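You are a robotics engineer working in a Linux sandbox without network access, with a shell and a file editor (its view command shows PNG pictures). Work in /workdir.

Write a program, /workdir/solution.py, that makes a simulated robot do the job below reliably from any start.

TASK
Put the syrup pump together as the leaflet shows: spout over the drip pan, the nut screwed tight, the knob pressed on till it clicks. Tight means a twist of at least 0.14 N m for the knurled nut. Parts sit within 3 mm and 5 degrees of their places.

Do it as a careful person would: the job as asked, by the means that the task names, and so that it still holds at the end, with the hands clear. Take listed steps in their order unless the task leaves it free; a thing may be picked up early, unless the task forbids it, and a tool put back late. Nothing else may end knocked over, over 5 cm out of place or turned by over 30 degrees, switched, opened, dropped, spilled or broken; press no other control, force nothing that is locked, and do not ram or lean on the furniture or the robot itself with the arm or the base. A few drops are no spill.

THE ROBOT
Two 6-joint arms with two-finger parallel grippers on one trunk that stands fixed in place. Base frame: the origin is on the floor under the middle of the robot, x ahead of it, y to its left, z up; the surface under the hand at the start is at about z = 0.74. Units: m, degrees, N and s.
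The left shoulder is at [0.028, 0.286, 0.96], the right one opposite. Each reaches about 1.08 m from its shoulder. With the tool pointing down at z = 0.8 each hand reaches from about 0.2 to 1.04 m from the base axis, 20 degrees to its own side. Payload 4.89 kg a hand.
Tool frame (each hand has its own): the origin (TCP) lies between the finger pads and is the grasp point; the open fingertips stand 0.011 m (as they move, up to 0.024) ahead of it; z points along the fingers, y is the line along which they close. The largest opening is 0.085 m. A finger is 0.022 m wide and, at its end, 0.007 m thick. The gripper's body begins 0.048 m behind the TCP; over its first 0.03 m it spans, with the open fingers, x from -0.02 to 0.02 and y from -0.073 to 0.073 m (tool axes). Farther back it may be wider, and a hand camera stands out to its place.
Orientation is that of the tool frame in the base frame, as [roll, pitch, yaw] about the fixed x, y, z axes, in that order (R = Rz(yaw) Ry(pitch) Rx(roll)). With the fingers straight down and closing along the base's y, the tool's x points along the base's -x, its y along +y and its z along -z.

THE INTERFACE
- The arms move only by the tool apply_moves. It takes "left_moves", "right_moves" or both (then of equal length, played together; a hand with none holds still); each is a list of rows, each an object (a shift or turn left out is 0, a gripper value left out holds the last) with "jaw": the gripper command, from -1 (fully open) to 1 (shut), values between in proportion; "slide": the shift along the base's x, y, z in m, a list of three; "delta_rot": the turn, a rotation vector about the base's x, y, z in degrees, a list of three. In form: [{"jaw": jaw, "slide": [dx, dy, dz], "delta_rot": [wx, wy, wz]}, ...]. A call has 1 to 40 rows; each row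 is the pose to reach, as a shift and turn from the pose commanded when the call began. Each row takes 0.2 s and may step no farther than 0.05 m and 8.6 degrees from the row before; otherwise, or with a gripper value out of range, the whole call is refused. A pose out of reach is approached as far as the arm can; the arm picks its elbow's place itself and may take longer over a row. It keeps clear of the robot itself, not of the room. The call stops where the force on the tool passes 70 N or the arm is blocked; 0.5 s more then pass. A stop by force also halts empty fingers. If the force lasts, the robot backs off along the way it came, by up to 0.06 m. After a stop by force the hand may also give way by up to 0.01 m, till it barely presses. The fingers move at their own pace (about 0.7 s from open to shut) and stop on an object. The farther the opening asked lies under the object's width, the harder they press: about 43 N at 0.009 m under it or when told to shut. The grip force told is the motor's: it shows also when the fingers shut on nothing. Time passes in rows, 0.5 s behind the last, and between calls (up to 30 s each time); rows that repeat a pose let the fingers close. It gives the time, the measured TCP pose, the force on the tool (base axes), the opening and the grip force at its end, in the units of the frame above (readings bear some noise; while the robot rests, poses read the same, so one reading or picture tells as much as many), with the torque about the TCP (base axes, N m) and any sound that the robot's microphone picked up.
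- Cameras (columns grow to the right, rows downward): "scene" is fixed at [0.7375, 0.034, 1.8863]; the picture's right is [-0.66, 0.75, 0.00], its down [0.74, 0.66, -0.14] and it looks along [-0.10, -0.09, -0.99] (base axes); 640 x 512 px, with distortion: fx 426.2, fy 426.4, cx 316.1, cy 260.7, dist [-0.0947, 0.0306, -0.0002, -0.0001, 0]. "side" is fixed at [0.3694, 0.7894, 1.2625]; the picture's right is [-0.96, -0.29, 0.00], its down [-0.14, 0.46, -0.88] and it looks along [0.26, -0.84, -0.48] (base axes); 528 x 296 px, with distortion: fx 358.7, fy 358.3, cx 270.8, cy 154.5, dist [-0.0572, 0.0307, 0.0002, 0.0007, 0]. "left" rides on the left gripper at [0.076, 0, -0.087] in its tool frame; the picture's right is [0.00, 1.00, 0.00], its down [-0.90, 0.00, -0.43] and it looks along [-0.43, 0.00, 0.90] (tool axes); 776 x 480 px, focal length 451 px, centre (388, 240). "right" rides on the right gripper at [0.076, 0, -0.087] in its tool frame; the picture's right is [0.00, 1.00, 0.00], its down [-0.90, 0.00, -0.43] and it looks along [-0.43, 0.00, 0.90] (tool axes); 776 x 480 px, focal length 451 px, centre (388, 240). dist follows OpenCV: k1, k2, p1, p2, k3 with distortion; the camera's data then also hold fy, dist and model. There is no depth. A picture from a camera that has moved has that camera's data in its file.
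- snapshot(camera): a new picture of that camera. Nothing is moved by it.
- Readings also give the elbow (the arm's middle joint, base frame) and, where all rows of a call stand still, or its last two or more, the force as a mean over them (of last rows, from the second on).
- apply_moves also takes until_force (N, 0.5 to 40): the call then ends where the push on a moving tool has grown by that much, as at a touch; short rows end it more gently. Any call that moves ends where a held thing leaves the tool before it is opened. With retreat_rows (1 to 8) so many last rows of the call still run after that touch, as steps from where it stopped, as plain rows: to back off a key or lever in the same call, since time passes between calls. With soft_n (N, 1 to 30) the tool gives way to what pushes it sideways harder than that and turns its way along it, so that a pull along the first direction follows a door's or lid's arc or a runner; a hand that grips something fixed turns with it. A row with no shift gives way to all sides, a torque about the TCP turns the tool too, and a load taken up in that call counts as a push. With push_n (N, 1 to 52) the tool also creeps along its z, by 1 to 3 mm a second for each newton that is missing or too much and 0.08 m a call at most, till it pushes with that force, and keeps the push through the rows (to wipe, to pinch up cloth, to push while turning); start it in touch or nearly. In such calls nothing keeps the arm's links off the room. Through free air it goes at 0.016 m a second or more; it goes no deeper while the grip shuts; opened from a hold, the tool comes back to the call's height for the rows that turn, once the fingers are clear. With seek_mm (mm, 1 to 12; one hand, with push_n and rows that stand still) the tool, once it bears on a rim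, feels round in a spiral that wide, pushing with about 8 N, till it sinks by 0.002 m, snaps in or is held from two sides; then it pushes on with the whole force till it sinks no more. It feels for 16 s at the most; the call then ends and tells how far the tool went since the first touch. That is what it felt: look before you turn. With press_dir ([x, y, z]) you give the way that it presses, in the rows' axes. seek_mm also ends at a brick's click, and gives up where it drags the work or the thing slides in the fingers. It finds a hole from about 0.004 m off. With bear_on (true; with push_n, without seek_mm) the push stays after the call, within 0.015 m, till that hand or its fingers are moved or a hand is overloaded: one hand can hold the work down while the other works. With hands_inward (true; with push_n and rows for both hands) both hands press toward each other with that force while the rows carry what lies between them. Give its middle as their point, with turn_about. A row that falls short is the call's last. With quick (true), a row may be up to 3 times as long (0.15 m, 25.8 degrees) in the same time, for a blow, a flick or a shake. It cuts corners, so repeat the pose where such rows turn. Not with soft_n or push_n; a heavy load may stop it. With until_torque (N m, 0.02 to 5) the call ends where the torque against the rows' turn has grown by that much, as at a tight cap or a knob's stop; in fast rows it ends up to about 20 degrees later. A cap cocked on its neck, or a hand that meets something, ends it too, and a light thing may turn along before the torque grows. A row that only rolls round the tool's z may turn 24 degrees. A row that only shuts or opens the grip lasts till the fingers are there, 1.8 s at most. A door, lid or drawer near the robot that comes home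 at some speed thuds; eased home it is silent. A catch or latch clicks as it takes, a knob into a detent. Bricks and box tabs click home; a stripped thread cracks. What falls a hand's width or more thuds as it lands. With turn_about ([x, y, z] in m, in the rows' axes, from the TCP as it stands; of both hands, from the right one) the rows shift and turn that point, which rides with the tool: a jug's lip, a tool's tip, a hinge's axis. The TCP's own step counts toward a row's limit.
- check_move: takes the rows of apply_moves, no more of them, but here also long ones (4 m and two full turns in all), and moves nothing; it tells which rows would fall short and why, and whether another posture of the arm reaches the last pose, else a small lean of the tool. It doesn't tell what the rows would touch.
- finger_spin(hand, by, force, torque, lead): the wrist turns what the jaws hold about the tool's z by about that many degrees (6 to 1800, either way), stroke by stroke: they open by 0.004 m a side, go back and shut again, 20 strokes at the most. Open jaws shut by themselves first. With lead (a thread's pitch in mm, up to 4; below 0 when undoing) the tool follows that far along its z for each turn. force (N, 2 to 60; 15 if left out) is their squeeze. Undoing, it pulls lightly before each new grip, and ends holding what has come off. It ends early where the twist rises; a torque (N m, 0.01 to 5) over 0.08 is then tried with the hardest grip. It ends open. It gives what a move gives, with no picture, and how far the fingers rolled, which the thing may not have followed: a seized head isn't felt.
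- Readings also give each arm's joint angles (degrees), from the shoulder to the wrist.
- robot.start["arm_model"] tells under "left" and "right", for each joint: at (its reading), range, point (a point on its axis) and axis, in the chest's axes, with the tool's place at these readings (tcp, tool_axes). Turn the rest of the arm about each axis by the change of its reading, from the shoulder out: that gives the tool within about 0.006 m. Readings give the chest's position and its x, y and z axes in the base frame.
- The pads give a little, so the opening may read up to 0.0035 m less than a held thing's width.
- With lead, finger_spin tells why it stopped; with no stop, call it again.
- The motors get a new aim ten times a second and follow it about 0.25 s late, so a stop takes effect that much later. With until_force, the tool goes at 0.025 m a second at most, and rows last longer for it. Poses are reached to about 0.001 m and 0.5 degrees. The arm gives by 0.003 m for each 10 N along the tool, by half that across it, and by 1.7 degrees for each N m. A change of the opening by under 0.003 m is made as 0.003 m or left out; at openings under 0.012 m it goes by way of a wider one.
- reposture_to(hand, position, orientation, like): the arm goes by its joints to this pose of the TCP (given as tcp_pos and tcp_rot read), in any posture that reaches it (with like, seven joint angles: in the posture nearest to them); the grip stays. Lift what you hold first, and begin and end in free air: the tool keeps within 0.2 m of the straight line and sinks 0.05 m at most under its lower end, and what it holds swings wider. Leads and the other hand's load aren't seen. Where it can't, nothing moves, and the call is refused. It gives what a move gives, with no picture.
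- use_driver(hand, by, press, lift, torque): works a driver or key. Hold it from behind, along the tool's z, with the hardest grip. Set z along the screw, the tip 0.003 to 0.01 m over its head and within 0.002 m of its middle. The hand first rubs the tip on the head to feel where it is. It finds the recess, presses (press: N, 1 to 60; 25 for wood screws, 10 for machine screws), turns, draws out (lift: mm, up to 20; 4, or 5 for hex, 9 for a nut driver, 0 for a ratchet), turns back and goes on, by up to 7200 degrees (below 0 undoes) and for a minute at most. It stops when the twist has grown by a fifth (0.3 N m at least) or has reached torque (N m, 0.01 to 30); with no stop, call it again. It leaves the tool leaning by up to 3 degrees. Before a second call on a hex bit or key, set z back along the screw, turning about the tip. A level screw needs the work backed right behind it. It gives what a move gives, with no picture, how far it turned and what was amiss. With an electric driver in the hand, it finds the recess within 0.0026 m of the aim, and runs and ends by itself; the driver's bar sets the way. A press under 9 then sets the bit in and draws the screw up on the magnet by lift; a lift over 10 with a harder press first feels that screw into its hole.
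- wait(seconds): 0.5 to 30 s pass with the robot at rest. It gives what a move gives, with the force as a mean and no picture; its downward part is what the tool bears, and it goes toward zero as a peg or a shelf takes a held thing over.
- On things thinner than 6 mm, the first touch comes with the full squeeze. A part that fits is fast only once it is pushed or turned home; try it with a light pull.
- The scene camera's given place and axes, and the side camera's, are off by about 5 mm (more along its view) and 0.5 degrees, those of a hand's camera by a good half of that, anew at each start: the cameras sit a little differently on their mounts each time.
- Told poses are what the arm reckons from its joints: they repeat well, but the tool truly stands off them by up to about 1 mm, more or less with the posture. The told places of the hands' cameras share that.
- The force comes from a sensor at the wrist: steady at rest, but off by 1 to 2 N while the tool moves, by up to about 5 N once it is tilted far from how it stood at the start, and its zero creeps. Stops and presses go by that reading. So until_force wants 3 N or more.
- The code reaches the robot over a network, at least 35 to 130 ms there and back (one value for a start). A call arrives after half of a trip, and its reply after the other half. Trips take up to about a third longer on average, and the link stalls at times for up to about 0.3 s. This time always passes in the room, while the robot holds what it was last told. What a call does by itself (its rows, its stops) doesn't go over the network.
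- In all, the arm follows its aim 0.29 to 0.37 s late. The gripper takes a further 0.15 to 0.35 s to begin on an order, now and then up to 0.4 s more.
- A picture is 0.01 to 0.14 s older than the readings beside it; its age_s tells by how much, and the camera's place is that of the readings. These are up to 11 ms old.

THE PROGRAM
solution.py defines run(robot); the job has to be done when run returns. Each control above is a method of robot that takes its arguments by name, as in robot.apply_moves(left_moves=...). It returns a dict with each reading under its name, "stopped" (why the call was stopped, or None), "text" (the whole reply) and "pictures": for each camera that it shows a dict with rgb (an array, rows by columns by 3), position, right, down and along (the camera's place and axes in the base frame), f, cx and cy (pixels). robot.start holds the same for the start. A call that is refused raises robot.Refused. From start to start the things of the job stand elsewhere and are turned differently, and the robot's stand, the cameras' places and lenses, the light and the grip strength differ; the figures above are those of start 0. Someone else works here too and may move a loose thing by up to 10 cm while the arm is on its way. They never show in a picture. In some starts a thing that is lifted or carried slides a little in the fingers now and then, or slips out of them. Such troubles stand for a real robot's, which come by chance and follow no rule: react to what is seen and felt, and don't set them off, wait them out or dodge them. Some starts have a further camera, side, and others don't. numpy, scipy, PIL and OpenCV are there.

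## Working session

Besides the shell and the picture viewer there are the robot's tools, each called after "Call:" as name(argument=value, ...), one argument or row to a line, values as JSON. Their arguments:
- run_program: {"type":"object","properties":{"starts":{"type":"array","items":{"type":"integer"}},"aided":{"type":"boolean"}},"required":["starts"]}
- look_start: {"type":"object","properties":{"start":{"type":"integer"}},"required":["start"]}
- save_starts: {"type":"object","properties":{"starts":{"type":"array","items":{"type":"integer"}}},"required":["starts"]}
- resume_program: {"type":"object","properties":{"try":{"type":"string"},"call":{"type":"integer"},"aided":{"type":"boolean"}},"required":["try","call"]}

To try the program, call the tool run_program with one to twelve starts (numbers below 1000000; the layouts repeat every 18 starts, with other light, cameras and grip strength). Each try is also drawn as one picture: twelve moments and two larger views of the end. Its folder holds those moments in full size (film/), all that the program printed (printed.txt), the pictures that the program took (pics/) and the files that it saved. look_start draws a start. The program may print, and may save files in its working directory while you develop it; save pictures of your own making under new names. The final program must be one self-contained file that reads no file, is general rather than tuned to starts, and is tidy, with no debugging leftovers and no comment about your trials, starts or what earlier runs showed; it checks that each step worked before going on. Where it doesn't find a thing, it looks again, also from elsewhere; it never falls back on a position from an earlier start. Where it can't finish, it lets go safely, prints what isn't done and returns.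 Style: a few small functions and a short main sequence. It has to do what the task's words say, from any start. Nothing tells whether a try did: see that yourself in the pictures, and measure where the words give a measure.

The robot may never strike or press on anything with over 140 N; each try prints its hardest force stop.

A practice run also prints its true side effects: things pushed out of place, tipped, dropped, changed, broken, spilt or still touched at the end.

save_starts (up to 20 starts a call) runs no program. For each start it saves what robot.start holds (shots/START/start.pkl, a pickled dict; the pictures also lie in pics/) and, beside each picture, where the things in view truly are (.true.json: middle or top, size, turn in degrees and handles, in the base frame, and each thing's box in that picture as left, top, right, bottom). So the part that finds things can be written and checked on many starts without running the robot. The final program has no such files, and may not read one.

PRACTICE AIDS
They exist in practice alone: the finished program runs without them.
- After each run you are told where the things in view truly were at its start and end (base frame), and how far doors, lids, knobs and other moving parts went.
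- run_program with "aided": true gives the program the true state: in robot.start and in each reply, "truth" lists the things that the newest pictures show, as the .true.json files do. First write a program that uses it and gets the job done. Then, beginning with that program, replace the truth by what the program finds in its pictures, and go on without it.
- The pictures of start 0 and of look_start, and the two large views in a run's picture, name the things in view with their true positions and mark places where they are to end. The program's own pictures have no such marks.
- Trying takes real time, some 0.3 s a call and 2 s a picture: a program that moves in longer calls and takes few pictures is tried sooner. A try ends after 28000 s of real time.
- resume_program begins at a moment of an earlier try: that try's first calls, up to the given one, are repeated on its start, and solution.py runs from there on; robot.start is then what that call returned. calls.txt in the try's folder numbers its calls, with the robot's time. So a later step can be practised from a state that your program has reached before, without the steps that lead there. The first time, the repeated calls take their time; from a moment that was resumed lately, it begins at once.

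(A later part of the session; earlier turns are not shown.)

```bash
cd /workdir && cat src/p5*.py src/p6*.py
```

```text
# ---------------------------------------------------------------- keeping track of the things

# A part goes `depth` mm into the mouth of its base; the last `tight` mm are a close fit, and
# within the last `safe` mm it may be let go. It is felt in with `touch` N and pressed with `force`.
Step = namedtuple("Step", "base mouth depth tight safe touch force spins")
STEPS = {
    "jar": Step("housing", (0, 0, 90), 70, 70, 40, 6, 8, (0, 180)),
    "body": Step("jar", (0, 0, 100), 84.4, 6, 3, 6, 6, [0]),
    "plunger": Step("body", (0, -20, 44.7), 64.7, 64.7, 59, 17, 25, ALL_ROUND),
    "nut": Step("plunger", (0, 0, 115), 62, 48, 40, 5, 3, ALL_ROUND),
    "knob": Step("plunger", (0, 0, 115), 12, 12, 7, 6, 40, ALL_ROUND),
}


class Bench:
    """The arms, and where each thing was last seen."""

    def __init__(self, robot):
        self.robot, self.arms = robot, [Arm(robot, "left"), Arm(robot, "right")]
        self.things, self.fitted, self.scene_error, self.scene = {}, [], np.eye(4), None

    def park(self, but=None):
        for arm in self.arms:
            if arm is not but:
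                arm.travel(arm.home, self.things)

    def look_from(self, arm, pose):
        self.park(but=arm)
        while arm.clearance(arm.joints(pose), self.things, arm.width, arm.load) < 0.02:
            pose = raised(pose, 0.02)
        arm.travel(pose, self.things)
        return arm.look()

    def overviews(self):
        """Pictures of the table: from the scene camera, then from the hands."""
        self.park()
        self.scene = View(self.robot.snapshot(camera="scene")["pictures"]["scene"])
        self.scene.pose = self.scene_error @ self.scene.pose
        yield self.scene
        for arm, x, y in product(self.arms, (0.35, 0.65), (0.5, 0.15)):
            yield self.look_from(arm, frame((x, -y * arm.side, 1.15)) @ DOWN)

    def survey(self):
        """Keeps what still lies where it was, and seeks the rest."""
        view = next(self.overviews())
        for name, pose in without(self.things, *self.fitted).items():
            screens = screens_of(without(self.things, name))
            seen = fit([view], SHAPES[name], pose, LEVEL, (5, 3, 2, 1.5, 1), screens)
            if seen.share < FAINT or norm((seen.pose - pose)[:3, 3]) > 0.015:
                del self.things[name]
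        for name in without(SHAPES, *self.things):
            for pose in guesses(view, name, self.things)[:1]:
                self.things[name] = pose

    def close_views(self, name, pose):
        self.things[name] = pose
        try:
            return [self.look_from(*where) for where in viewpoints(self.arms, name, self.things)]
        finally:
            del self.things[name]

    def remeasure(self, views, names, slack):
        for name in names:
            seen = refit(views, SHAPES[name], self.things[name], np.minimum(slack, LOOKS[name].slack),
                         screens_of(without(self.things, name)))
            if seen.share > (FAINT if name in self.fitted else LIKELY):
                self.things[name] = seen.pose

    def sightings(self, name, known):
        """Follows one lead after another, and gives what close views show at each."""
        fresh = (pose for view in self.overviews() for pose in guesses(view, name, self.things))
        tried = []
        for lead in chain(known, fresh):
            spot = under(name, lead)
            if all(norm(spot - other) > 0.03 for other in tried):
                tried.append(spot)
                views = self.close_views(name, lead)
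                yield recognise(views, name, spot, self.things), views

    def locate(self, name):
        """Measures a thing and its neighbours from near by."""
        known, found = [self.things.pop(name)] if name in self.things else [], []
        for match, views in islice(self.sightings(name, known), 6):
            if match.score > 0.7 * LOOKS[name].sure:
                found.append((-match.score, match.pose, views))
            if match.score > LOOKS[name].sure:
                break
        if not found:
            raise Mishap(f"the {name} is nowhere to be seen")
        _, pose, views = cheapest(found)[0]
        near = [other for other, place in without(self.things, *self.fitted).items()
                if gap(pose[None, :3, 3], {other: place}, 0.15) < 0]
        self.things[name] = pose
        self.remeasure(views, near, 6)

    def get_bearings(self):
        """Measures the housing, by it how far the scene camera is off, and then the stand."""
        self.survey()
        rough = self.things.get("housing")
        self.locate("housing")
        self.fitted = ["housing"]
        if rough is not None and norm((self.things["housing"] - rough)[:3, 3]) < 0.04:
            self.scene_error = frame((self.things["housing"] - rough)[:3, 3])
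        self.things = {"housing": self.things["housing"]}
        self.survey()
        with suppress(Mishap):
            self.locate("stand")

    def seat(self, name):
        step = STEPS[name]
        mouth = put(self.things[step.base], np.multiply(step.mouth, MM))
        sunk = step.depth * MM + SHAPES[name].skin[:, 2].min()
        return frame(mouth - Z * sunk, Z * turn_of(self.things["housing"]))

    def height(self, name):
        """How many mm a part stands over its seat; endless unless it is in line with it."""
        if name not in self.things:
            return np.inf
        off = inv(self.seat(name)) @ self.things[name]
        if norm(off[:2, 3]) > 6 * MM or off[2, 2] < 0.995 or off[2, 3] > STEPS[name].depth * MM:
            return np.inf
        return np.inf if name == "body" and off[0, 0] < 0.995 else off[2, 3] / MM

    def inspect(self, name):
        """Looks whether a part is in the pump, and tells how many mm it stands over its seat."""
        self.things.pop(name, None)
        depth = STEPS[name].depth * MM
        views = self.close_views(name, raised(self.seat(name), depth))
        seen = best_of(refit(views, SHAPES[name], raised(self.seat(name), height), (2, 2, 4, 1, 1, 1),
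                             screens_of(self.things)) for height in np.arange(0, depth, 0.01))
        if seen.share > LIKELY:
            self.things[name] = seen.pose
            self.remeasure(views, [STEPS[name].base], (2, 2, 1, 0.2, 0.2, 1))
        return self.height(name)

    def sight(self, arm, pose):
        """Measures the pump with the hand that carries the next part, looking past that part."""
        views = []
        for side in (-0.08, 0.08):
            views.append(self.look_from(arm, pose @ frame(Y * side)))
            views[-1].screens.append((SHAPES[arm.load.name], arm.held, 3 * MM))
        self.remeasure(views, [STEPS[arm.load.name].base], (2, 2, 1, 0.2, 0.2, 1))

    def in_the_way(self, name):
        """The loose parts that lie over a part or over its seat."""
        def room(pose, other, heights):
            path = np.vstack([put(raised(pose, height), SHAPES[name].skin) for height in heights])
            return gap(path, {other: self.things[other]})
        pose, lift = self.things[name], np.arange(0, 0.2, 0.004)
        return [other for other in without(self.things, name, "leaflet", "stand", *self.fitted)
                if room(self.seat(name), other, lift) < 3 * MM
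                or room(pose, other, lift) < min(room(pose, other, [0]), 0) - 2 * MM]

    def free_spot(self, name):
        """A handy place on the table with room all round."""
        skins = [put(pose, SHAPES[other].skin) for other, pose in without(self.things, name).items()]
        room = KDTree(np.vstack(skins)[:, :2]).query(WORKTOP[:, :2])[0]
        off_table = (self.scene.sample(self.scene.table(), WORKTOP) == 0) | ~self.scene.shows(WORKTOP)
        room = np.minimum(room, KDTree(WORKTOP[off_table]).query(WORKTOP)[0] + 0.04)
        way = norm(WORKTOP - under(name, self.things[name]), axis=1)
        return WORKTOP[np.argmax(np.minimum(room, 0.19) - way / 20 - abs(WORKTOP[:, 0] - 0.55) / 8)]

    def plan_fitting(self, name, things):
        seats = [(0, self.seat(name) @ frame(turn=Z * spin)) for spin in STEPS[name].spins]
        return plan_move(self.arms, name, things, seats, (STEPS[name].depth + 10) * MM)

    def plan_aside(self, name):
        """A move to a free place, where the part lies as well as can be for fitting it later."""
        spot, goals = self.free_spot(name), []
        for place in (resting(SHAPES[name], turn, spot) for turn in RESTS[name]):
            later = self.plan_fitting(name, {**self.things, name: place}).cost if self.due(name) else 0
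            goals.append((min(later, 30 - 10 * place[2, 2]) + 2 * place[0, 2] + 2, place))
        return plan_move(self.arms, name, self.things, cheapest(goals), 0.05)

    def due(self, name):
        return STEPS[name].base in self.fitted


# ---------------------------------------------------------------- the work

TIGHT = 0.28  # N m, twice the least twist asked for
SEATED = 2.5  # mm
ATTEMPTS = 10
DOWNWARD = {"press_dir": [0, 0, -1]}


def take(bench, name, plan):
    """Picks a part up, after a last look that it is still there."""
    arm, pose = plan.arm, bench.things[name]
    bench.park(but=arm)
    arm.open(plan.width + SPARE)
    arm.travel(pose @ plan.grip @ STAND_OFF, bench.things)
    seen = refit([arm.look()], SHAPES[name], pose, (1.5, 1.5, 0.3, 0.3, 0.3, 1),
                 screens_of(without(bench.things, name)))
    if seen.share < FAINT or norm((seen.pose - pose)[:3, 3]) > 6 * MM:
        raise Mishap(f"the {name} has been moved")
    tool = seen.pose @ plan.grip
    arm.shift(tool @ frame(-Z * 0.05))
    if arm.shift(tool, 4 * MM, until_force=5) or abs(arm.shut() - plan.width) > 2.5:
        arm.let_go()
        raise Mishap(f"the fingers missed the {name}")
    arm.width, arm.load = plan.width, Load(name, inv(plan.grip), tool)
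    del bench.things[name]
    arm.shift(frame((pose[:3, 2] if pose[2, 2] > 0.95 else Z) * 0.025) @ tool, 5 * MM)
    arm.shift(raised(arm.pose, 0.025))
    arm.check_load(bench.things)


def put_down(bench, arm, tool):
    """Lowers the part in a hand till it stands, and lets it go."""
    arm.travel(raised(tool, 0.04), bench.things)
    arm.shift(raised(tool, -0.01), 3 * MM, until_force=4)
    release(bench, arm)


def release(bench, arm):
    bench.things[arm.load.name] = arm.held
    arm.let_go()


def lower(bench, arm, seat, step):
    """Feels the held part into its seat; tells whether it is in far enough to be let go."""
    def height():
        return (arm.held - seat)[2, 3] / MM

    arm.check_load(bench.things)
    arm.shift(arm.holding(seat, step.depth + 8))
    if arm.shift(arm.holding(seat, step.tight + 8), 4 * MM, until_force=5):
        return False
    for _ in range(3):
        arm.poise(arm.holding(seat, step.tight + 4))
        if arm.check_load(bench.things) < 1.5:
            break
    arm.press(arm.holding(seat, step.tight - 7), step.touch)
    if height() > max(step.tight - 5, step.safe):
        arm.send([{"slide": [0, 0, 0]}] * 2, push_n=step.touch + 3, seek_mm=4, **DOWNWARD)
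    arm.shift(raised(arm.pose, -max(height() - 3, 0) * MM), 2 * MM, until_force=step.touch)
    return height() < step.safe


def insert(bench, name, plan):
    """Lines the held part up with its seat, lowers it and presses it home."""
    arm, step, spin = plan.arm, STEPS[name], inv(bench.seat(name)) @ plan.goal
    for _ in range(4):
        bench.sight(arm, arm.holding(plan.goal, step.depth + 45))
        seat = bench.seat(name) @ spin
        if arm.strain([arm.holding(seat, step.depth)], {}, arm.width) == np.inf:
            break
        arm.travel(arm.holding(seat, step.depth + 20), bench.things)
        if lower(bench, arm, seat, step):
            arm.press(arm.holding(seat, -3), step.force)
            return release(bench, arm)
        arm.shift(raised(arm.pose, (step.depth + 15) * MM - (arm.held - seat)[2, 3]), 4 * MM)
    raise Mishap(f"the {name} does not go in")


def reach_top(bench, name, height, width):
    """Brings a hand over a part in the pump; gives the arm and its run of grips round the part."""
    place = frame(bench.things[name][:3, 3] + Z * height * MM)
    arm, run = plan_strokes(bench.arms, place, width, without(bench.things, name, "plunger"))
    bench.park(but=arm)
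    return arm, run


def stroke(arm, axis, angle):
    """Turns the nut clockwise by up to an angle; tells whether it has come tight."""
    slack = arm.read("moment")[2]
    if abs(arm.shut() - 37.5) > 2.5:
        raise Mishap("the fingers missed the nut")
    about = {"turn_about": [*(axis - arm.pose[:2, 3]), 0]}
    rows = [{"delta_rot": [0, 0, -turn]} for turn in range(8, angle - 23, 8)]
    if arm.send(rows, push_n=5, until_torque=0.15, **about, **DOWNWARD):
        for _ in range(9):
            arm.send([{"delta_rot": [0, 0, -3]}], **about)
            if arm.read("moment")[2] - slack > TIGHT:
                return True
    return False


def screw(bench):
    """Screws the nut down, stroke by stroke, till it is tight."""
    arm, run = reach_top(bench, "nut", 12, 37)
    arm.open(37 + SPARE)
    arm.travel(run[0] @ STAND_OFF, bench.things)
    try:
        if arm.shift(run[0], 4 * MM, until_force=5):
            raise Mishap("the fingers missed the nut")
        for _ in range(2500 // (8 * len(run) - 32)):
            if stroke(arm, bench.things["nut"][:2, 3], 8 * len(run) - 8):
                return True
            arm.open(37 + SPARE)
            sunk = arm.pose[2, 3] - run[0][2, 3]
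            turned = np.argmin([abs(arm.joints(tool) - arm.joints(arm.pose)).max() for tool in run])
            arm.follow([raised(tool, sunk) for tool in run[turned::-1]])
        raise Mishap("the nut does not come tight")
    finally:
        arm.let_go()


def press_on(bench, name):
    """Presses a part that stands proud with the tips of the shut fingers."""
    top = SHAPES[name].skin[:, 2].max() / MM
    arm, run = reach_top(bench, name, top + 11, 0)
    tool = min(run, key=arm.stretch)
    arm.open(0)
    arm.travel(raised(tool, 0.02), bench.things)
    arm.poise(raised(tool, 5 * MM))
    arm.press(raised(tool, -(bench.height(name) + 4) * MM), 52)
    arm.shift(raised(tool, 0.02))
    arm.open(85)
    return True


def next_move(bench, name):
    """The part to move now, and how: to its seat if that can be done, or else something aside."""
    movers = bench.in_the_way(name)
    if not movers:
        plan = bench.plan_fitting(name, bench.things)
        if plan.arm:
            return name, plan, True
        loose = [other for other in without(bench.things, name, *bench.fitted) if other in STEPS]
        movers = [other for other in loose if bench.plan_fitting(name, without(bench.things, other)).arm]
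        skin = put(bench.things[name], SHAPES[name].skin)
        movers += [name, *(other for other in loose if gap(skin, {other: bench.things[other]}) < 0.05)]
    for mover in movers:
        if mover != name:
            bench.locate(mover)
        plan = bench.plan_aside(mover)
        if plan.arm:
            return mover, plan, False
    raise Mishap(f"no hand gets at the {name}")


def fetch(bench, name):
    """Fits a loose part, or first moves what hinders that; tells whether it went to the pump."""
    bench.survey()
    bench.locate(name)
    mover, plan, to_seat = next_move(bench, name)
    take(bench, mover, plan)
    if to_seat:
        with suppress(Dropped):  # it may have fallen into its seat, which is looked at next
            insert(bench, name, plan)
    else:
        put_down(bench, plan.arm, plan.goal @ plan.grip)
    return to_seat


def advance(bench, name):
    """Does the next thing that a part needs; tells whether it is now seen to be fitted."""
    if bench.height(name) > (SEATED if name in ("jar", "body") else STEPS[name].depth):
        if not fetch(bench, name):
            return False
        fast = name != "nut"
    else:
        fast = screw(bench) if name == "nut" else press_on(bench, name)
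    if name == "knob":
        fast = any(arm.clicked() for arm in bench.arms)
    return bool(bench.inspect(name) < SEATED and fast)


def free_hands(bench):
    for arm in bench.arms:
        if arm.load:
            put_down(bench, arm, arm.load.origin)


def persist(bench, action, *arguments):
    """Repeats an action, with the hands emptied first, till it tells that it is done."""
    for _ in range(ATTEMPTS):
        try:
            free_hands(bench)
            if action(bench, *arguments) is not False:
                return True
        except (Mishap, bench.robot.Refused) as trouble:
            print("Trying again:", trouble)
    return False


def run(robot):
    bench = Bench(robot)
    if persist(bench, Bench.get_bearings):
        for name in STEPS:
            if not persist(bench, advance, name):
                break
            bench.fitted.append(name)
    persist(bench, Bench.park)
    missing = without(STEPS, *bench.fitted)
    print(f"Not fitted: {', '.join(missing)}." if missing else "The pump is put together.")
```

```bash
cd /workdir; for f in build.sh brief.sh tr.sh calls.py ov.py ed.py lib.py logwrap.py trace.py t_vision.py t_plan.py t_load.py; do echo "=== $f"; cat dev/$f; done
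```

```text
=== build.sh
cd /workdir; cat src/p[1-9]*.py dev/trace.py dev/logwrap.py > solution.py; python3 -c "import solution" && wc -l src/*.py | tail -1; rm -rf __pycache__
=== brief.sh
for d in /workdir/runs/$1; do echo "== $(basename $d)"; grep -E "PLAN|Trying|SEEK|STOPPED|HEARD|SHORT|REFUSED|lower False|\] inspect|calls|Not fitted" $d/trace.txt | grep -v "it sank and" | sed -E "s/the (left|right) tool went since the first touch//; s/stopped in row//" | cut -c1-${2:-130}; done
=== tr.sh
awk -v a=$2 -v b=$3 '{ if (match($0,/^\[[0-9]+/)) n=substr($0,2,RLENGTH-1)+0; if (n>=a && n<=b) print }' /workdir/runs/$1/trace.txt | tr -s ' ' | cut -c1-${4:-190}
=== calls.py
import sys,pickle,glob,numpy as np
from scipy.spatial.transform import Rotation as R
np.set_printoptions(suppress=True,linewidth=200)
L=pickle.load(open(glob.glob(f'/workdir/runs/{sys.argv[1]}')[0]+'/log.pkl','rb'))
N={'jar':'syrup jar','body':'pump body','plunger':'plunger','nut':'knurled nut','knob':'pump knob','stand':'pump stand'}[sys.argv[2]]
h='left'
for i in range(int(sys.argv[3]),min(len(L),int(sys.argv[4])+1)):
    n,k,o,tag=L[i]
    if n!='apply_moves': 
        if n=='snapshot': print(i,'snap')
        continue
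    h='left' if 'left_moves' in k else 'right'; t={x['name']:x for x in o.get('truth') or []}.get(N)
    r=R.from_euler('xyz',o[h+'_tcp_rot'],degrees=True); p=np.array(o[h+'_tcp_pos'])
    print(i,o['clock'],h[0],len(k[h+'_moves']),'tcp',(p*1000).round(1),o[h+'_tcp_rot'],'F',o[h+'_ft_force'],'w',round(o[h+'_gripper_width']*1000,1),round(o[h+'_finger_force']),*((np.array(t['centre'])*1000,t['yaw'],t['tilt'],'in',(r.inv().apply(t['centre']-p)*1000).round()) if t else ()),'STOP' if o['stopped'] else '',o.get('heard',''))
=== ov.py
"""overlay of logged fits: ov.py RUN call [call...]"""
exec(open('/workdir/dev/lib.py').read())
ims=[]; run=None
for a in sys.argv[1:]:
    if '_' in a: run=a; L=loadlog(a); F=pickle.load(open(f'/workdir/runs/{a}/fits.pkl','rb')); continue
    c=int(a); v=View(list(L[c][2]['pictures'].values())[0]); items=[]
    for (n,calls),sc,sh,T,poses,g in F:
        if c in calls: v.pose=poses[calls.index(c)]; items.append((SHAPES[n],T))
    ims.append(label(draw(v,items,None,776),f'{run[4:]} {c} {L[c][3]}'))
grid(ims,2,'/workdir/pics/a.png')
=== ed.py
def sub(f,a,b):
    import glob
    f=glob.glob(f'/workdir/src/p{f}*.py')[0] if isinstance(f,int) else f
    s=open(f).read(); assert s.count(a)==1,(f,a,s.count(a)); open(f,'w').write(s.replace(a,b))
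def between(f,a,b,new):
    import glob
    f=glob.glob(f'/workdir/src/p{f}*.py')[0]; s=open(f).read(); i=s.index(a); j=s.index(b,i) if b else len(s); open(f,'w').write(s[:i]+new+s[j:])
=== lib.py
import sys,glob,time,json,os; sys.path.insert(0,'/workdir/dev')
from util import *
for _f in sorted(glob.glob('/workdir/src/p[1-9]*.py')): exec(compile(open(_f).read(),_f,'exec'))
np.set_printoptions(suppress=True,precision=3,linewidth=170)
def draw(view,items,crop=None,size=600):
    P=[view.outline(s,T)[1] for s,T in items]
    if crop is None: lo=np.zeros(2,int); hi=np.array(view.rgb.shape[1::-1])
    else:
        a=np.vstack(P); lo=np.maximum(a.min(0)-crop,0).astype(int); hi=(a.max(0)+crop).astype(int)
    s=size/max(hi-lo); im=cv2.resize(view.rgb[lo[1]:hi[1],lo[0]:hi[0]],None,fx=s,fy=s,interpolation=2)
    for k,p in enumerate(P):
        for u in p: cv2.circle(im,tuple(int(c) for c in np.round(((u-lo+.5)*s-.5)*16)),10,[(0,255,0),(255,0,255),(0,255,255),(255,255,0)][k%4],-1,cv2.LINE_AA,4)
    return im
def label(im,t): cv2.putText(im,str(t),(5,22),0,.7,(255,60,60),2); return im
def truth(i): return {t['name']:t for t in json.load(open(glob.glob(f'/workdir/shots/{i%18}/pics/*scene*.true.json')[0]))['things']}
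def desc(T): return f"{np.round(T[:3,3]*1000,1)} yaw {np.degrees(np.arctan2(T[1,0],T[0,0])):.1f} tilt {np.degrees(np.arccos(np.clip(T[2,2],-1,1))):.1f}"
NAMES={'jar':'syrup jar','body':'pump body','plunger':'plunger','nut':'knurled nut','knob':'pump knob','stand':'pump stand'}
def loadlog(run):
    d=glob.glob(f'/workdir/runs/{run}')[0]; L=pickle.load(open(d+'/log.pkl','rb'))
    for l in L:
        for p in l[2]['pictures'].values(): p['rgb']=cv2.imdecode(p['rgb'],1)
    return L
def snaps(L): return [(i,l[3],n,p) for i,l in enumerate(L) if l[0]=='snapshot' for n,p in l[2]['pictures'].items()]
def tool_of(r,h):
    return frame(r[h+'_tcp_pos'],Rotation.from_euler('xyz',r[h+'_tcp_rot'],degrees=True).as_rotvec(degrees=True))
def six(T): return np.r_[T[:3,3]*1000,turn_of(T)].round(2)
def logged(runs,name,pick=lambda tag,nv:True):
    """(run, call, tag, views, pose, guess, share, truth) of logged fits"""
    for run in sorted(sum([glob.glob('/workdir/runs/'+r) for r in runs],[])):
        if not os.path.exists(run+'/fits.pkl'): continue
        L=pickle.load(open(run+'/log.pkl','rb')); F=pickle.load(open(run+'/fits.pkl','rb'))
        for (n,calls),sc,sh,T,poses,g in F:
            if n==name and pick(L[calls[-1]][3],len(calls)):
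                V=[]
                for c,p in zip(calls,poses):
                    (h,pic),=L[c][2]['pictures'].items(); v=View(dict(pic,rgb=cv2.imdecode(pic['rgb'],1))); v.pose=p
                    r=L[c-1][2]; v.tool=tool_of(r,h); v.screens.append((hand_shape(round(r[h+'_gripper_width']*1000),False),v.tool,.0015)); V.append(v)
                tr={t['name']:t for t in L[calls[-1]][2].get('truth') or []}.get(NAMES.get(n))
                yield os.path.basename(run),calls[-1],L[calls[-1]][3],V,T,g,sh,tr
def views(d,n):
    L=loadlog(d); S=snaps(L); M={h:mount_error(View(L[0][2]['pictures'][h]),tool_of(L[0][2],h)) for h in('left','right')}; V=[]
    for i,t,h,p in S:
        if t==n: w=View(p,M[h]); w.screens.append((hand_shape(85,False),tool_of(L[i-1][2],h),.0015)); V.append(w)
    return V
OLD=[os.path.basename(d) for d in sorted(glob.glob('/workdir/runs/01[23]_*'))]
from multiprocessing import Pool
=== logwrap.py


import pickle, time, traceback, builtins
TAG=['']; LOG=[]; _run=run; _F=[]; HOOK=[]
def print(*a):
    if not _F: _F.append(open('trace.txt','w'))
    builtins.print(*a,file=_F[0],flush=True)
def _pack(o):
    c=dict(o); c['pictures']={n:dict(p,rgb=cv2.imencode('.jpg',p['rgb'],[1,97,cv2.IMWRITE_JPEG_SAMPLING_FACTOR,0x111111])[1]) for n,p in (o.get('pictures') or {}).items()}
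    globals().get('TR',{}).update({t['name']:t for t in o.get('truth') or []})
    return c
class _Abort(Exception): pass
class _Robot:
    def __init__(s,r): s.r=r; s.start=r.start; s.Refused=r.Refused; s.last=r.start
    def __getattr__(s,name):
        def f(**k):
            if time.process_time()>800 or s.last['clock']>1700: raise _Abort()
            for h in HOOK: h(name,k)
            try: o=getattr(s.r,name)(**k)
            except s.Refused as e:
                print('REFUSED',name,e); raise
            if 'left_tcp_pos' in o: s.last=o
            LOG.append((name,k,_pack(o),TAG[0])); n=f'[{len(LOG)-1} {TAG[0]}]'
            if o.get('stopped') and ' asked' not in o['stopped']: print(n,'STOPPED:',o['stopped'][:110])
            if 'seek_mm' in k: print(n,'SEEK',[l for l in o['text'].split('\n') if 'first touch' in l])
            if o.get('heard'): print(n,'HEARD:',o['heard'])
            for l in o.get('text','').split('\n'):
                if 'out of reach' in l: print(n,'SHORT',l[:200])
            return o
        return f
def run(robot):
    global BOT
    BOT=_Robot(robot); LOG.append(('start',{},_pack(robot.start),''))
    try: _run(BOT)
    except _Abort: print('ABORT')
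    finally:
        pickle.dump(LOG,open('log.pkl','wb')); pickle.dump(globals().get('FITS'),open('fits.pkl','wb')); print('calls',len(LOG),'pictures',sum(l[0]=='snapshot' for l in LOG),'clock',BOT.last['clock'],'cpu',round(time.process_time()))
        builtins.print(open('trace.txt').read().split('\n')[-3][:100])
=== trace.py


# ---- dev tracing
FITS=[]; TR={}
_N={'jar':'syrup jar','body':'pump body','plunger':'plunger','nut':'knurled nut','knob':'pump knob','stand':'pump stand'}
def _tl(T): return np.degrees(np.arccos(np.clip(T[2,2],-1,1)))
def _d(n,T):
    t=TR.get(_N.get(n)); c=put(T,SHAPES[n].middle)
    return f"{n} {np.round(c*1000,1)} yaw {np.degrees(np.arctan2(T[1,0],T[0,0])):.1f} tilt {_tl(T):.1f}"+(f" ERR {np.round((c-t['centre'])*1000,1)} yaw {t['yaw']} tilt {t['tilt']}" if t else '')
def _p(*a): print(f"[{len(LOG)-1} {BOT.last['clock']:.0f}s]",*a)
def _wrap(owner,name,before=None,after=None):
    f=owner[name] if isinstance(owner,dict) else getattr(owner,name)
    def g(*a,**k):
        old=TAG[0]; TAG[0]=name+' '+' '.join(x for x in a if isinstance(x,str))
        if before: before(*a)
        try: r=f(*a,**k)
        finally: TAG[0]=old
        if after: after(r,*a)
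        return r
    if isinstance(owner,dict): owner[name]=g
    else: setattr(owner,name,g)
_vi=View.__init__
def _vinit(s,*a,**k): _vi(s,*a,**k); s.call=len(LOG)-1
View.__init__=_vinit
def _name(shape): return next(n for n in SHAPES if SHAPES[n] is shape)
def _refit(m,views,shape,guess,*a):
    n=_name(shape); key=(n,[v.call for v in views]); rec=(key,m.score,m.share,m.pose,[v.pose for v in views],guess)
    if FITS and FITS[-1][0]==key:
        if m.score>FITS[-1][1]: FITS[-1]=rec
    else: FITS.append(rec)
_shown=[0]
def _show(tag):
    def f(r,*a):
        for key,sc,sh,T,_,g in FITS[_shown[0]:]: _p(' ',tag,f'{sc:.1f} sh {sh:.2f} moved {norm((T-g)[:3,3])*1000:.1f}mm {norm(turn_of(inv(g)@T)):.1f}d',_d(key[0],T))
        _shown[0]=len(FITS)
        if isinstance(r,float) and tag=='inspect': _p(tag,a[1:],'->',round(r,1))
    return f
G=globals()
_wrap(G,'refit',after=_refit)
for _n in('locate','inspect','sight'): _wrap(Bench,_n,after=_show(_n))
_wrap(Arm,'check_load',before=lambda *a:_show('pre')(None),after=_show('load'))
def _plan(r,b,name):
    m,p,s=r; t=b.things[m]@p.grip
    _p('PLAN',m,'seat' if s else 'ASIDE',f'{p.cost:.1f}',p.arm.name,p.width,(put(p.grip,Z*(fingertip(p.width)-11)*MM)*1000).round(),f'lean {180-_tl(t):.0f} {180-_tl(p.goal@p.grip):.0f}')
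_wrap(G,'next_move',after=_plan)
def _st(a): return f"tcp {np.round(a.pose[:3,3]*1000,1)} F {a.read('ft_force')} M {a.read('moment')} w {a.read('gripper_width')}"
_n0=[0]
def _pb(a,fl,m): _n0[:]=len(LOG),a.pose
def _pa(r,a,fl,m):
    pk=max((l[2][a.name+'_ft_force'] for l in LOG[_n0[0]:]),key=lambda f:f[2])
    _p(f'  press {m}N steps {len(LOG)-_n0[0]} over floor {(_n0[1]-fl)[2,3]*1000:.1f} -> {(a.pose-fl)[2,3]*1000:.1f} side {((a.pose-_n0[1])[:2,3]*1000).round(1)} peak {pk} end {a.wrench.round(2)}')
_wrap(Arm,'press',before=_pb,after=_pa)
_wrap(G,'lower',after=lambda r,b,a,seat,st:_p('  lower',r,((a.held-seat)[:3,3]*1000).round(1)))
_wrap(G,'stroke',after=lambda r,a,*k:_p('  stroke',r,_st(a),(TR.get('knurled nut') or {}).get('centre')))
np.set_printoptions(suppress=True)
=== t_vision.py
exec(open('/workdir/dev/lib.py').read())
def job(d):
    L=loadlog(d[5:]); S=snaps(L); M={}; ims={}; out=[]
    for h in('left','right'): M[h]=mount_error(View(L[0][2]['pictures'][h]),tool_of(L[0][2],h))
    v=View(S[2][3]); th={}; tr={t['name']:t for l in L for t in l[2].get('truth') or []}; sc={}
    for n in SHAPES:
        t=time.time(); c=guesses(v,n,th); sc[n]=' %.0fs'%(time.time()-t)
        if c: th[n]=c[0]
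    def err(n,T): return (put(T,SHAPES[n].middle)-tr[NAMES[n]]['centre'])*1000 if NAMES.get(n) in tr else np.zeros(3)
    tl=lambda T:np.degrees(np.arccos(np.clip(T[2,2],-1,1)))
    for n in ['housing','jar','body','plunger','nut','knob']:
        V=[]
        for i,t,h,p in S:
            if t==n: w=View(p,M[h]); w.screens.append((hand_shape(85,False),tool_of(L[i-1][2],h),.0015)); V.append(w)
        o=f'{d[-2:]} {n:8} scene {sc[n]:4} e{norm(err(n,th[n])) if n in th else -1:4.0f} t{tl(th[n]) if n in th else -1:4.0f}'
        t=time.time(); m=recognise(V,n,under(n,th.get(n,th['stand'])),without(th,n)); T=m.pose
        o+=f" | {m.score:.1f} {m.share:.2f} {np.round(err(n,T),1)} tilt {tl(T):.1f}/{tr.get(NAMES.get(n),{}).get('tilt')} {time.time()-t:.0f}s"
        if n=='housing':
            sh=frame((T-th[n])[:3,3]); v.pose=sh@v.pose; th={k:sh@p for k,p in th.items()}
        th[n]=T; k=fit([v],SHAPES[n],T,(4,4,1,1,1,1),(3,2,1.5,1),screens_of(without(th,n))); o+=f' | known {k.score:.1f} {k.share:.2f} {norm((k.pose-T)[:3,3])*1000:.0f}'
        out.append((n,o)); ims[n]=[label(draw(w,[(SHAPES[n],th[n])],12,270),d[-2:]) for w in V if len(w.outline(SHAPES[n],th[n])[0])]
    pickle.dump(th,open(f'dev/th{int(d[-2:])%18}.pkl','wb'))
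    return out,ims
from multiprocessing import Pool
R=Pool(2).map(job,sorted(glob.glob('runs/01[23]_*')))
for n in ['housing','jar','body','plunger','nut','knob']:
    for out,_ in R: print(dict(out)[n])
    grid([i for _,ims in R for i in ims[n]],7,f'pics/f_{n}.png')
=== t_plan.py
exec(open('/workdir/dev/lib.py').read())
class R: pass
def gd(p,pose):
    if p.cost==np.inf: return 'NONE'
    t=pose@p.grip; s=p.goal@p.grip; tl=lambda T:np.degrees(np.arccos(-T[2,2]))
    return f"{p.cost:5.1f} {p.arm.name:5} w{p.width} pt{put(p.grip,Z*(fingertip(p.width)-11)*MM).round(4)*1000} tilt pick {tl(t):.0f} set {tl(s):.0f} q {p.arm.joints(t).round()} {p.arm.joints(s).round()}"
def job(i):
    r=R(); r.start=pickle.load(open(f'shots/{i}/start.pkl','rb')); b=Bench(r); b.things=pickle.load(open(f'dev/th{i}.pkl','rb')); b.fitted=['housing']; o=[]
    b.scene=View(snaps(loadlog([x for x in glob.glob('runs/01[23]_*') if int(x[-2:])%18==i][0][5:]))[2][3])
    for n in STEPS:
        t=time.time(); bl=b.in_the_way(n)
        for x in bl:
            p=b.plan_aside(x); o.append(f'{i:2} {x:8} ASIDE {gd(p,b.things[x])} {desc(p.goal) if p.arm else ""} {time.time()-t:.0f}s')
            if p.arm: b.things[x]=p.goal
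        p=b.plan_fitting(n,b.things)
        room=min(p.arm.clearance(p.arm.joints(x),without(b.things,n),p.width+SPARE) for x in swept(b.things[n]@p.grip,.05)) if p.arm else 0
        o.append(f'{i:2} {n:8} {gd(p,b.things[n])} room {room*1000:.0f} {time.time()-t:.0f}s')
        if p.cost>7:
            p=b.plan_aside(n); o.append(f'{i:2} {n:8} ASIDE {gd(p,b.things[n])} {desc(p.goal) if p.arm else ""} {time.time()-t:.0f}s')
        b.things[n]=b.seat(n); b.fitted.append(n)
        if n=='nut':
            t=time.time(); a,run=plan_strokes(b.arms,raised(b.things[n],.0135),37,without(b.things,'nut','plunger')); o.append(f'{i:2} strokes {a.name} {len(run)*8} tilt {np.degrees(np.arccos(-run[0][2,2])):.0f} {time.time()-t:.0f}s')
    return o
from multiprocessing import Pool
t=time.time()
for n in STEPS: print(n,len(grips(n)),round(time.time()-t))
I=[int(a) for a in sys.argv[1:]] or sorted(int(f[6:-4]) for f in glob.glob('dev/th*.pkl'))
for o in Pool(2).map(job,I): print('\n'.join(o))
=== t_load.py
"""in-hand fits against truth"""
exec(open('/workdir/dev/lib.py').read())
def job(a):
    name,r=a; o=[]
    for run,c,tag,V,T,g,sh,tr in logged([r],name,lambda tag,nv:'check_load' in tag):
        if not tr: continue
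        v=V[0]; A=type('A',(Arm,),{'pose':v.tool,'look':lambda s:v,'__init__':lambda s:None})(); A.load=Load(name,inv(v.tool)@g,None)
        try: A.check_load({})
        except Mishap: o.append((run,c,np.ones(3)*99,99,0)); continue
        T=A.held; e=(put(T,SHAPES[name].middle)-tr['centre'])*1000
        o.append((run,c,v.tool[:3,:3].T@e,np.degrees(np.arccos(T[2,2]))-tr['tilt'],judge(V,SHAPES[name],T).share))
    return o
runs=[os.path.basename(d) for r in sys.argv[2:] for d in sorted(glob.glob('/workdir/runs/'+r))]
for name in sys.argv[1].split(','):
    R=sum(Pool(2).map(job,[(name,r) for r in runs]),[]); E=np.array([[*r[2],r[3],r[4]] for r in R])
    print(name,len(R),'median',np.median(E,0),'sd',E.std(0),'min share',E[:,4].min().round(2))
    for r,e in zip(R,E):
        if abs(e-np.median(E,0))[:4].max()>1.8: print('   ',r[0],r[1],e.round(1))
```

```bash
cd /workdir && (OMP_NUM_THREADS=1 OPENBLAS_NUM_THREADS=1 nohup python3 dev/t_vision.py > /tmp/t_vision.txt 2>&1 &) ; sh dev/brief.sh '024_start41' | cut -c1-220 | head -150
```

```text
== 024_start41
[26 94s] PLAN jar seat 0.6 left 56 [ 0.  0. 91.] lean 0 0
[79 179s] inspect ('jar',) -> 0.6
[87 208s] PLAN body seat 5.9 left 27 [  0. -20.  25.] lean 45 45
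[144 314s] inspect ('body',) -> 1.3
[155 348s] PLAN plunger seat 0.4 right 12 [ 0.  0. 97.] lean 5 0
[196 lower ] SEEK [': [0.004, -0.0038, -0.0436]']
[212 443s] inspect ('plunger',) -> inf
Trying again: the plunger is nowhere to be seen
Trying again: the plunger is nowhere to be seen
calls 357 pictures 85 clock 1142.0 cpu 837
```

```bash
cd /workdir && sh dev/tr.sh 024_start41 150 230; python3 dev/calls.py 024_start41 plunger 170 212; python3 dev/ov.py 024_start41 210 212
```

```text
[155 348s] locate 6.6 sh 0.61 moved 0.1mm 0.1d plunger [ 883.2 -204.5 799.2] yaw 170.0 tilt 5.4 ERR [ 1.2 -0.5 -6.8] yaw -55.0 tilt 9
[155 348s] locate 12.5 sh 0.70 moved 0.6mm 0.1d stand [ 857.2 -172.5 788.5] yaw -57.3 tilt 0.4 ERR [ 0.2 -1.5 -1.5] yaw -57.0 tilt 0
[155 348s] PLAN plunger seat 0.4 right 12 [ 0. 0. 97.] lean 5 0
[164 372s] pre 1.4 sh 0.33 moved 1.0mm 0.0d plunger [ 882.7 -205.4 799.2] yaw 170.1 tilt 5.5 ERR [ 1.7 -1.4 -56.8] yaw -55.0 tilt 9
[166 373s] load 4.7 sh 0.60 moved 10.5mm 9.7d plunger [ 881.5 -204.8 851.6] yaw 170.3 tilt 14.2 ERR [ 0.5 -0.8 -4.4] yaw -55.0 tilt 9
[172 381s] sight 7.9 sh 0.66 moved 0.5mm 0.3d body [739.8 -20. 842. ] yaw 89.8 tilt 0.7 ERR [ 0.8 -0. 1. ] yaw -90.0 tilt 0
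[175 386s] load 5.1 sh 0.64 moved 1.2mm 0.5d plunger [789.1 -19.5 984.5] yaw 179.7 tilt 0.4 ERR [ 0.1 -0.5 -3.5] yaw -44.0 tilt 6
[182 393s] load 5.3 sh 0.65 moved 1.5mm 0.2d plunger [788.5 -20.1 967.9] yaw 179.7 tilt 0.2 ERR [ 0.5 -0.1 -3.1] yaw -44.0 tilt 6
[195 406s] press 17N steps 13 over floor 11.3 -> 2.9 side [-0.4 0.8] peak [-0.4, 0.6, 16.7] end [ 0.2 1.3 4.3 0.02 -0.02 -0.02]
[196 lower ] STOPPED: stopped in row 2 (right hand): it sank and bears again, or is held from two sides; the commanded pose is now t
[196 lower ] SEEK ['the right tool went since the first touch: [0.004, -0.0038, -0.0436]']
[197 426s] lower True [ 1.2 -1.6 13.2]
[204 432s] press 25N steps 7 over floor 16.0 -> 16.0 side [-0.4 0.2] peak [-1.2, 0.2, 25.4] end [ 1. 0.6 6. 0.03 -0.06 0. ]
[212 443s] inspect 4.3 sh 0.47 moved 5.3mm 0.2d plunger [789.5 -23.2 912.9] yaw 89.9 tilt 0.2 ERR [-2.5 0.8 -2.1] yaw -44.0 tilt 5
[212 443s] inspect ('plunger',) -> inf
Trying again: the plunger is nowhere to be seen
Trying again: the plunger is nowhere to be seen
ABORT
calls 357 pictures 85 clock 1142.0 cpu 837
170 380.1 r 5 tcp [ 797.3   -7.9 1059.1] [-179.8, -9.6, 120.1] F [-0.6, 0.4, -0.7] w 11.5 37 [ 793.   -1. 1013.] -44.0 6 in [ 0. -0. 47.]  
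172 snap
173 384.7 r 6 tcp [ 793.1  -27.  1033.9] [180.0, -10.0, 119.7] F [-0.5, 0.7, -0.5] w 11.5 37 [789. -19. 988.] -44.0 6 in [ 1.  0. 47.]  
175 snap
176 388.1 r 2 tcp [ 794.5  -26.8 1021.1] [-179.6, -10.2, 119.6] F [-1.1, 0.5, 0.0] w 11.5 38 [790. -19. 975.] -44.0 6 in [ 1.  0. 47.]  
177 389.0 r 1 tcp [ 793.3  -26.8 1020.6] [-179.6, -10.2, 119.6] F [-0.7, 0.9, -0.4] w 11.5 37 [789. -19. 975.] -44.0 6 in [ 1.  0. 46.]  
178 389.9 r 1 tcp [ 793.4  -27.2 1021.6] [-179.9, -10.7, 120.2] F [-1.1, 1.0, -0.7] w 11.5 37 [789. -19. 976.] -44.0 7 in [ 1.  0. 47.]  
179 390.8 r 1 tcp [ 794.5  -26.7 1019.7] [179.9, -10.0, 119.7] F [-0.6, 1.0, -1.3] w 11.5 37 [790. -19. 974.] -44.0 6 in [ 1. -0. 47.]  
180 391.7 r 1 tcp [ 793.   -28.2 1015.9] [-179.6, -10.2, 119.6] F [-0.2, 0.5, -0.6] w 11.5 37 [789. -20. 971.] -44.0 6 in [ 1.  1. 46.]  
182 snap
183 395.0 r 1 tcp [ 793.1  -27.9 1013.9] [-179.6, -10.2, 119.6] F [-0.7, 0.9, -0.7] w 11.5 36 [788. -20. 968.] -44.0 6 in [ 1. -0. 47.]  
184 395.9 r 1 tcp [ 793.   -27.9 1012.5] [-179.6, -10.2, 119.6] F [-0.6, 1.1, -0.9] w 11.5 37 [788. -20. 967.] -44.0 6 in [ 1. -0. 46.]  
185 396.8 r 1 tcp [ 793.   -27.8 1010.3] [-179.7, -10.2, 119.6] F [-1.1, 0.7, -1.1] w 11.5 37 [788. -20. 965.] -44.0 6 in [ 1. -0. 46.]  
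186 397.7 r 1 tcp [ 792.1  -26.7 1008.3] [-179.7, -10.2, 119.6] F [-0.4, 1.1, -1.1] w 11.5 37 [787. -19. 963.] -44.0 6 in [ 1. -0. 46.]  
187 398.6 r 1 tcp [ 792.3  -27.2 1008. ] [-179.6, -10.2, 119.6] F [-0.6, 1.0, 2.1] w 11.5 38 [788. -20. 962.] -44.0 6 in [ 0.  0. 47.]  
188 399.5 r 1 tcp [ 792.5  -27.3 1007.6] [-179.7, -10.3, 119.6] F [-0.5, 0.8, 5.6] w 11.5 37 [788. -20. 962.] -44.0 6 in [ 0. -0. 46.]  
189 400.4 r 1 tcp [ 792.5  -27.4 1007.6] [-179.7, -10.4, 119.6] F [-0.6, 1.0, 9.3] w 11.5 37 [788. -20. 962.] -44.0 6 in [ 0. -0. 46.]  
190 401.2 r 1 tcp [ 792.6  -27.1 1007.6] [-179.7, -10.2, 119.6] F [-0.7, -0.4, 12.9] w 11.5 37 [788. -20. 962.] -44.0 6 in [ 0. -0. 46.]  
191 402.1 r 1 tcp [ 792.6  -27.6 1007.6] [-179.8, -10.4, 119.6] F [-0.4, 0.6, 16.7] w 11.5 37 [788. -20. 962.] -44.0 6 in [ 1. -0. 46.]  
192 403.0 r 1 tcp [ 792.7  -27.6 1007.5] [-179.8, -10.4, 119.6] F [-0.5, 0.5, 16.6] w 11.5 37 [788. -20. 962.] -44.0 6 in [ 1. -0. 46.]  
193 403.9 r 1 tcp [ 792.7  -27.6 1007.5] [-179.8, -10.4, 119.6] F [-0.2, 0.3, 16.7] w 11.5 37 [788. -20. 962.] -44.0 6 in [ 1. -0. 46.]  
194 404.8 r 1 tcp [ 792.2  -27.6 1007.6] [-180.0, -10.2, 119.2] F [1.0, 1.2, 16.3] w 11.5 36 [788. -20. 962.] -45.0 6 in [ 0.  0. 46.]  
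195 405.7 r 1 tcp [ 792.5  -27.3 1007.6] [-179.7, -10.2, 119.1] F [0.0, 1.8, 3.7] w 11.5 37 [788. -20. 962.] -45.0 6 in [ 0. -0. 46.]  
196 423.2 r 2 tcp [796.6 -31.2 964.1] [-179.1, -11.6, 119.8] F [-0.5, 1.2, -3.3] w 11.5 37 [791. -24. 919.] -44.0 5 in [-0. -1. 46.] STOP 
197 425.5 r 8 tcp [796.9 -31.1 960. ] [-179.3, -11.8, 119.8] F [-1.7, 0.8, 14.5] w 11.5 36 [792. -24. 915.] -44.0 5 in [-1. -0. 46.]  
198 426.4 r 1 tcp [796.9 -31.1 960. ] [-179.3, -11.8, 119.8] F [-2.3, 0.5, 16.3] w 11.5 37 [792. -24. 915.] -44.0 5 in [-1. -0. 46.]  
199 427.3 r 1 tcp [796.7 -31.1 960. ] [-179.5, -11.7, 119.9] F [-1.0, 0.4, 20.1] w 11.5 36 [792. -24. 915.] -44.0 5 in [-1. -0. 46.]  
200 428.2 r 1 tcp [796.6 -31.1 960. ] [-179.6, -11.7, 119.9] F [-1.0, 0.6, 24.0] w 11.5 36 [792. -24. 915.] -44.0 5 in [-1. -0. 46.]  
201 429.1 r 1 tcp [796.6 -31.1 960. ] [-179.5, -11.7, 120.2] F [-1.8, 0.1, 25.3] w 11.5 37 [792. -24. 915.] -44.0 5 in [-1. -0. 46.]  
202 430.0 r 1 tcp [796.4 -31.2 960. ] [-179.7, -11.7, 120.3] F [1.9, 0.9, 23.8] w 11.5 37 [792. -24. 915.] -44.0 5 in [-1.  0. 46.]  
203 430.9 r 1 tcp [796.4 -31.2 960. ] [-179.7, -11.7, 120.3] F [-1.2, 0.2, 25.4] w 11.5 37 [792. -24. 915.] -44.0 5 in [-1.  0. 46.]  
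204 431.8 r 1 tcp [796.5 -30.9 960. ] [-179.5, -11.6, 120.2] F [0.8, 1.1, 5.4] w 11.5 37 [792. -24. 915.] -44.0 5 in [-1. -0. 46.]  
205 433.5 r 1 tcp [796.5 -30.9 960. ] [-179.5, -11.6, 120.2] F [-0.3, 1.4, -0.2] w 24.4 0 [792. -24. 915.] -44.0 5 in [-1. -0. 46.]  
206 435.4 r 6 tcp [ 802.2  -41.4 1015.1] [-179.5, -11.6, 120.2] F [-0.4, 1.1, -0.8] w 24.4 0 [792. -24. 915.] -44.0 5 in [ -0.   1. 102.]  
207 439.2 r 14 tcp [ 618.6  -99.8 1158.9] [-179.7, 20.0, 179.9] F [0.2, 0.8, 0.2] w 24.4 0 [792. -24. 915.] -44.0 5 in [-79.  78. 288.]  
209 snap
210 442.1 r 5 tcp [ 618.5   61.  1158.4] [-179.7, 19.9, 179.9] F [0.6, 0.5, 0.3] w 24.4 0 [792. -24. 915.] -44.0 5 in [-80. -83. 288.]  
212 snapTraceback (most recent call last):
  File "/workdir/dev/ov.py", line 6, in <module>
    c=int(a); v=View(list(L[c][2]['pictures'].values())[0]); items=[]
                     ~~~~~~~~~~~~~~~~~~~~~~~~~~~~~~~~~~^^^
IndexError: list index out of range
```

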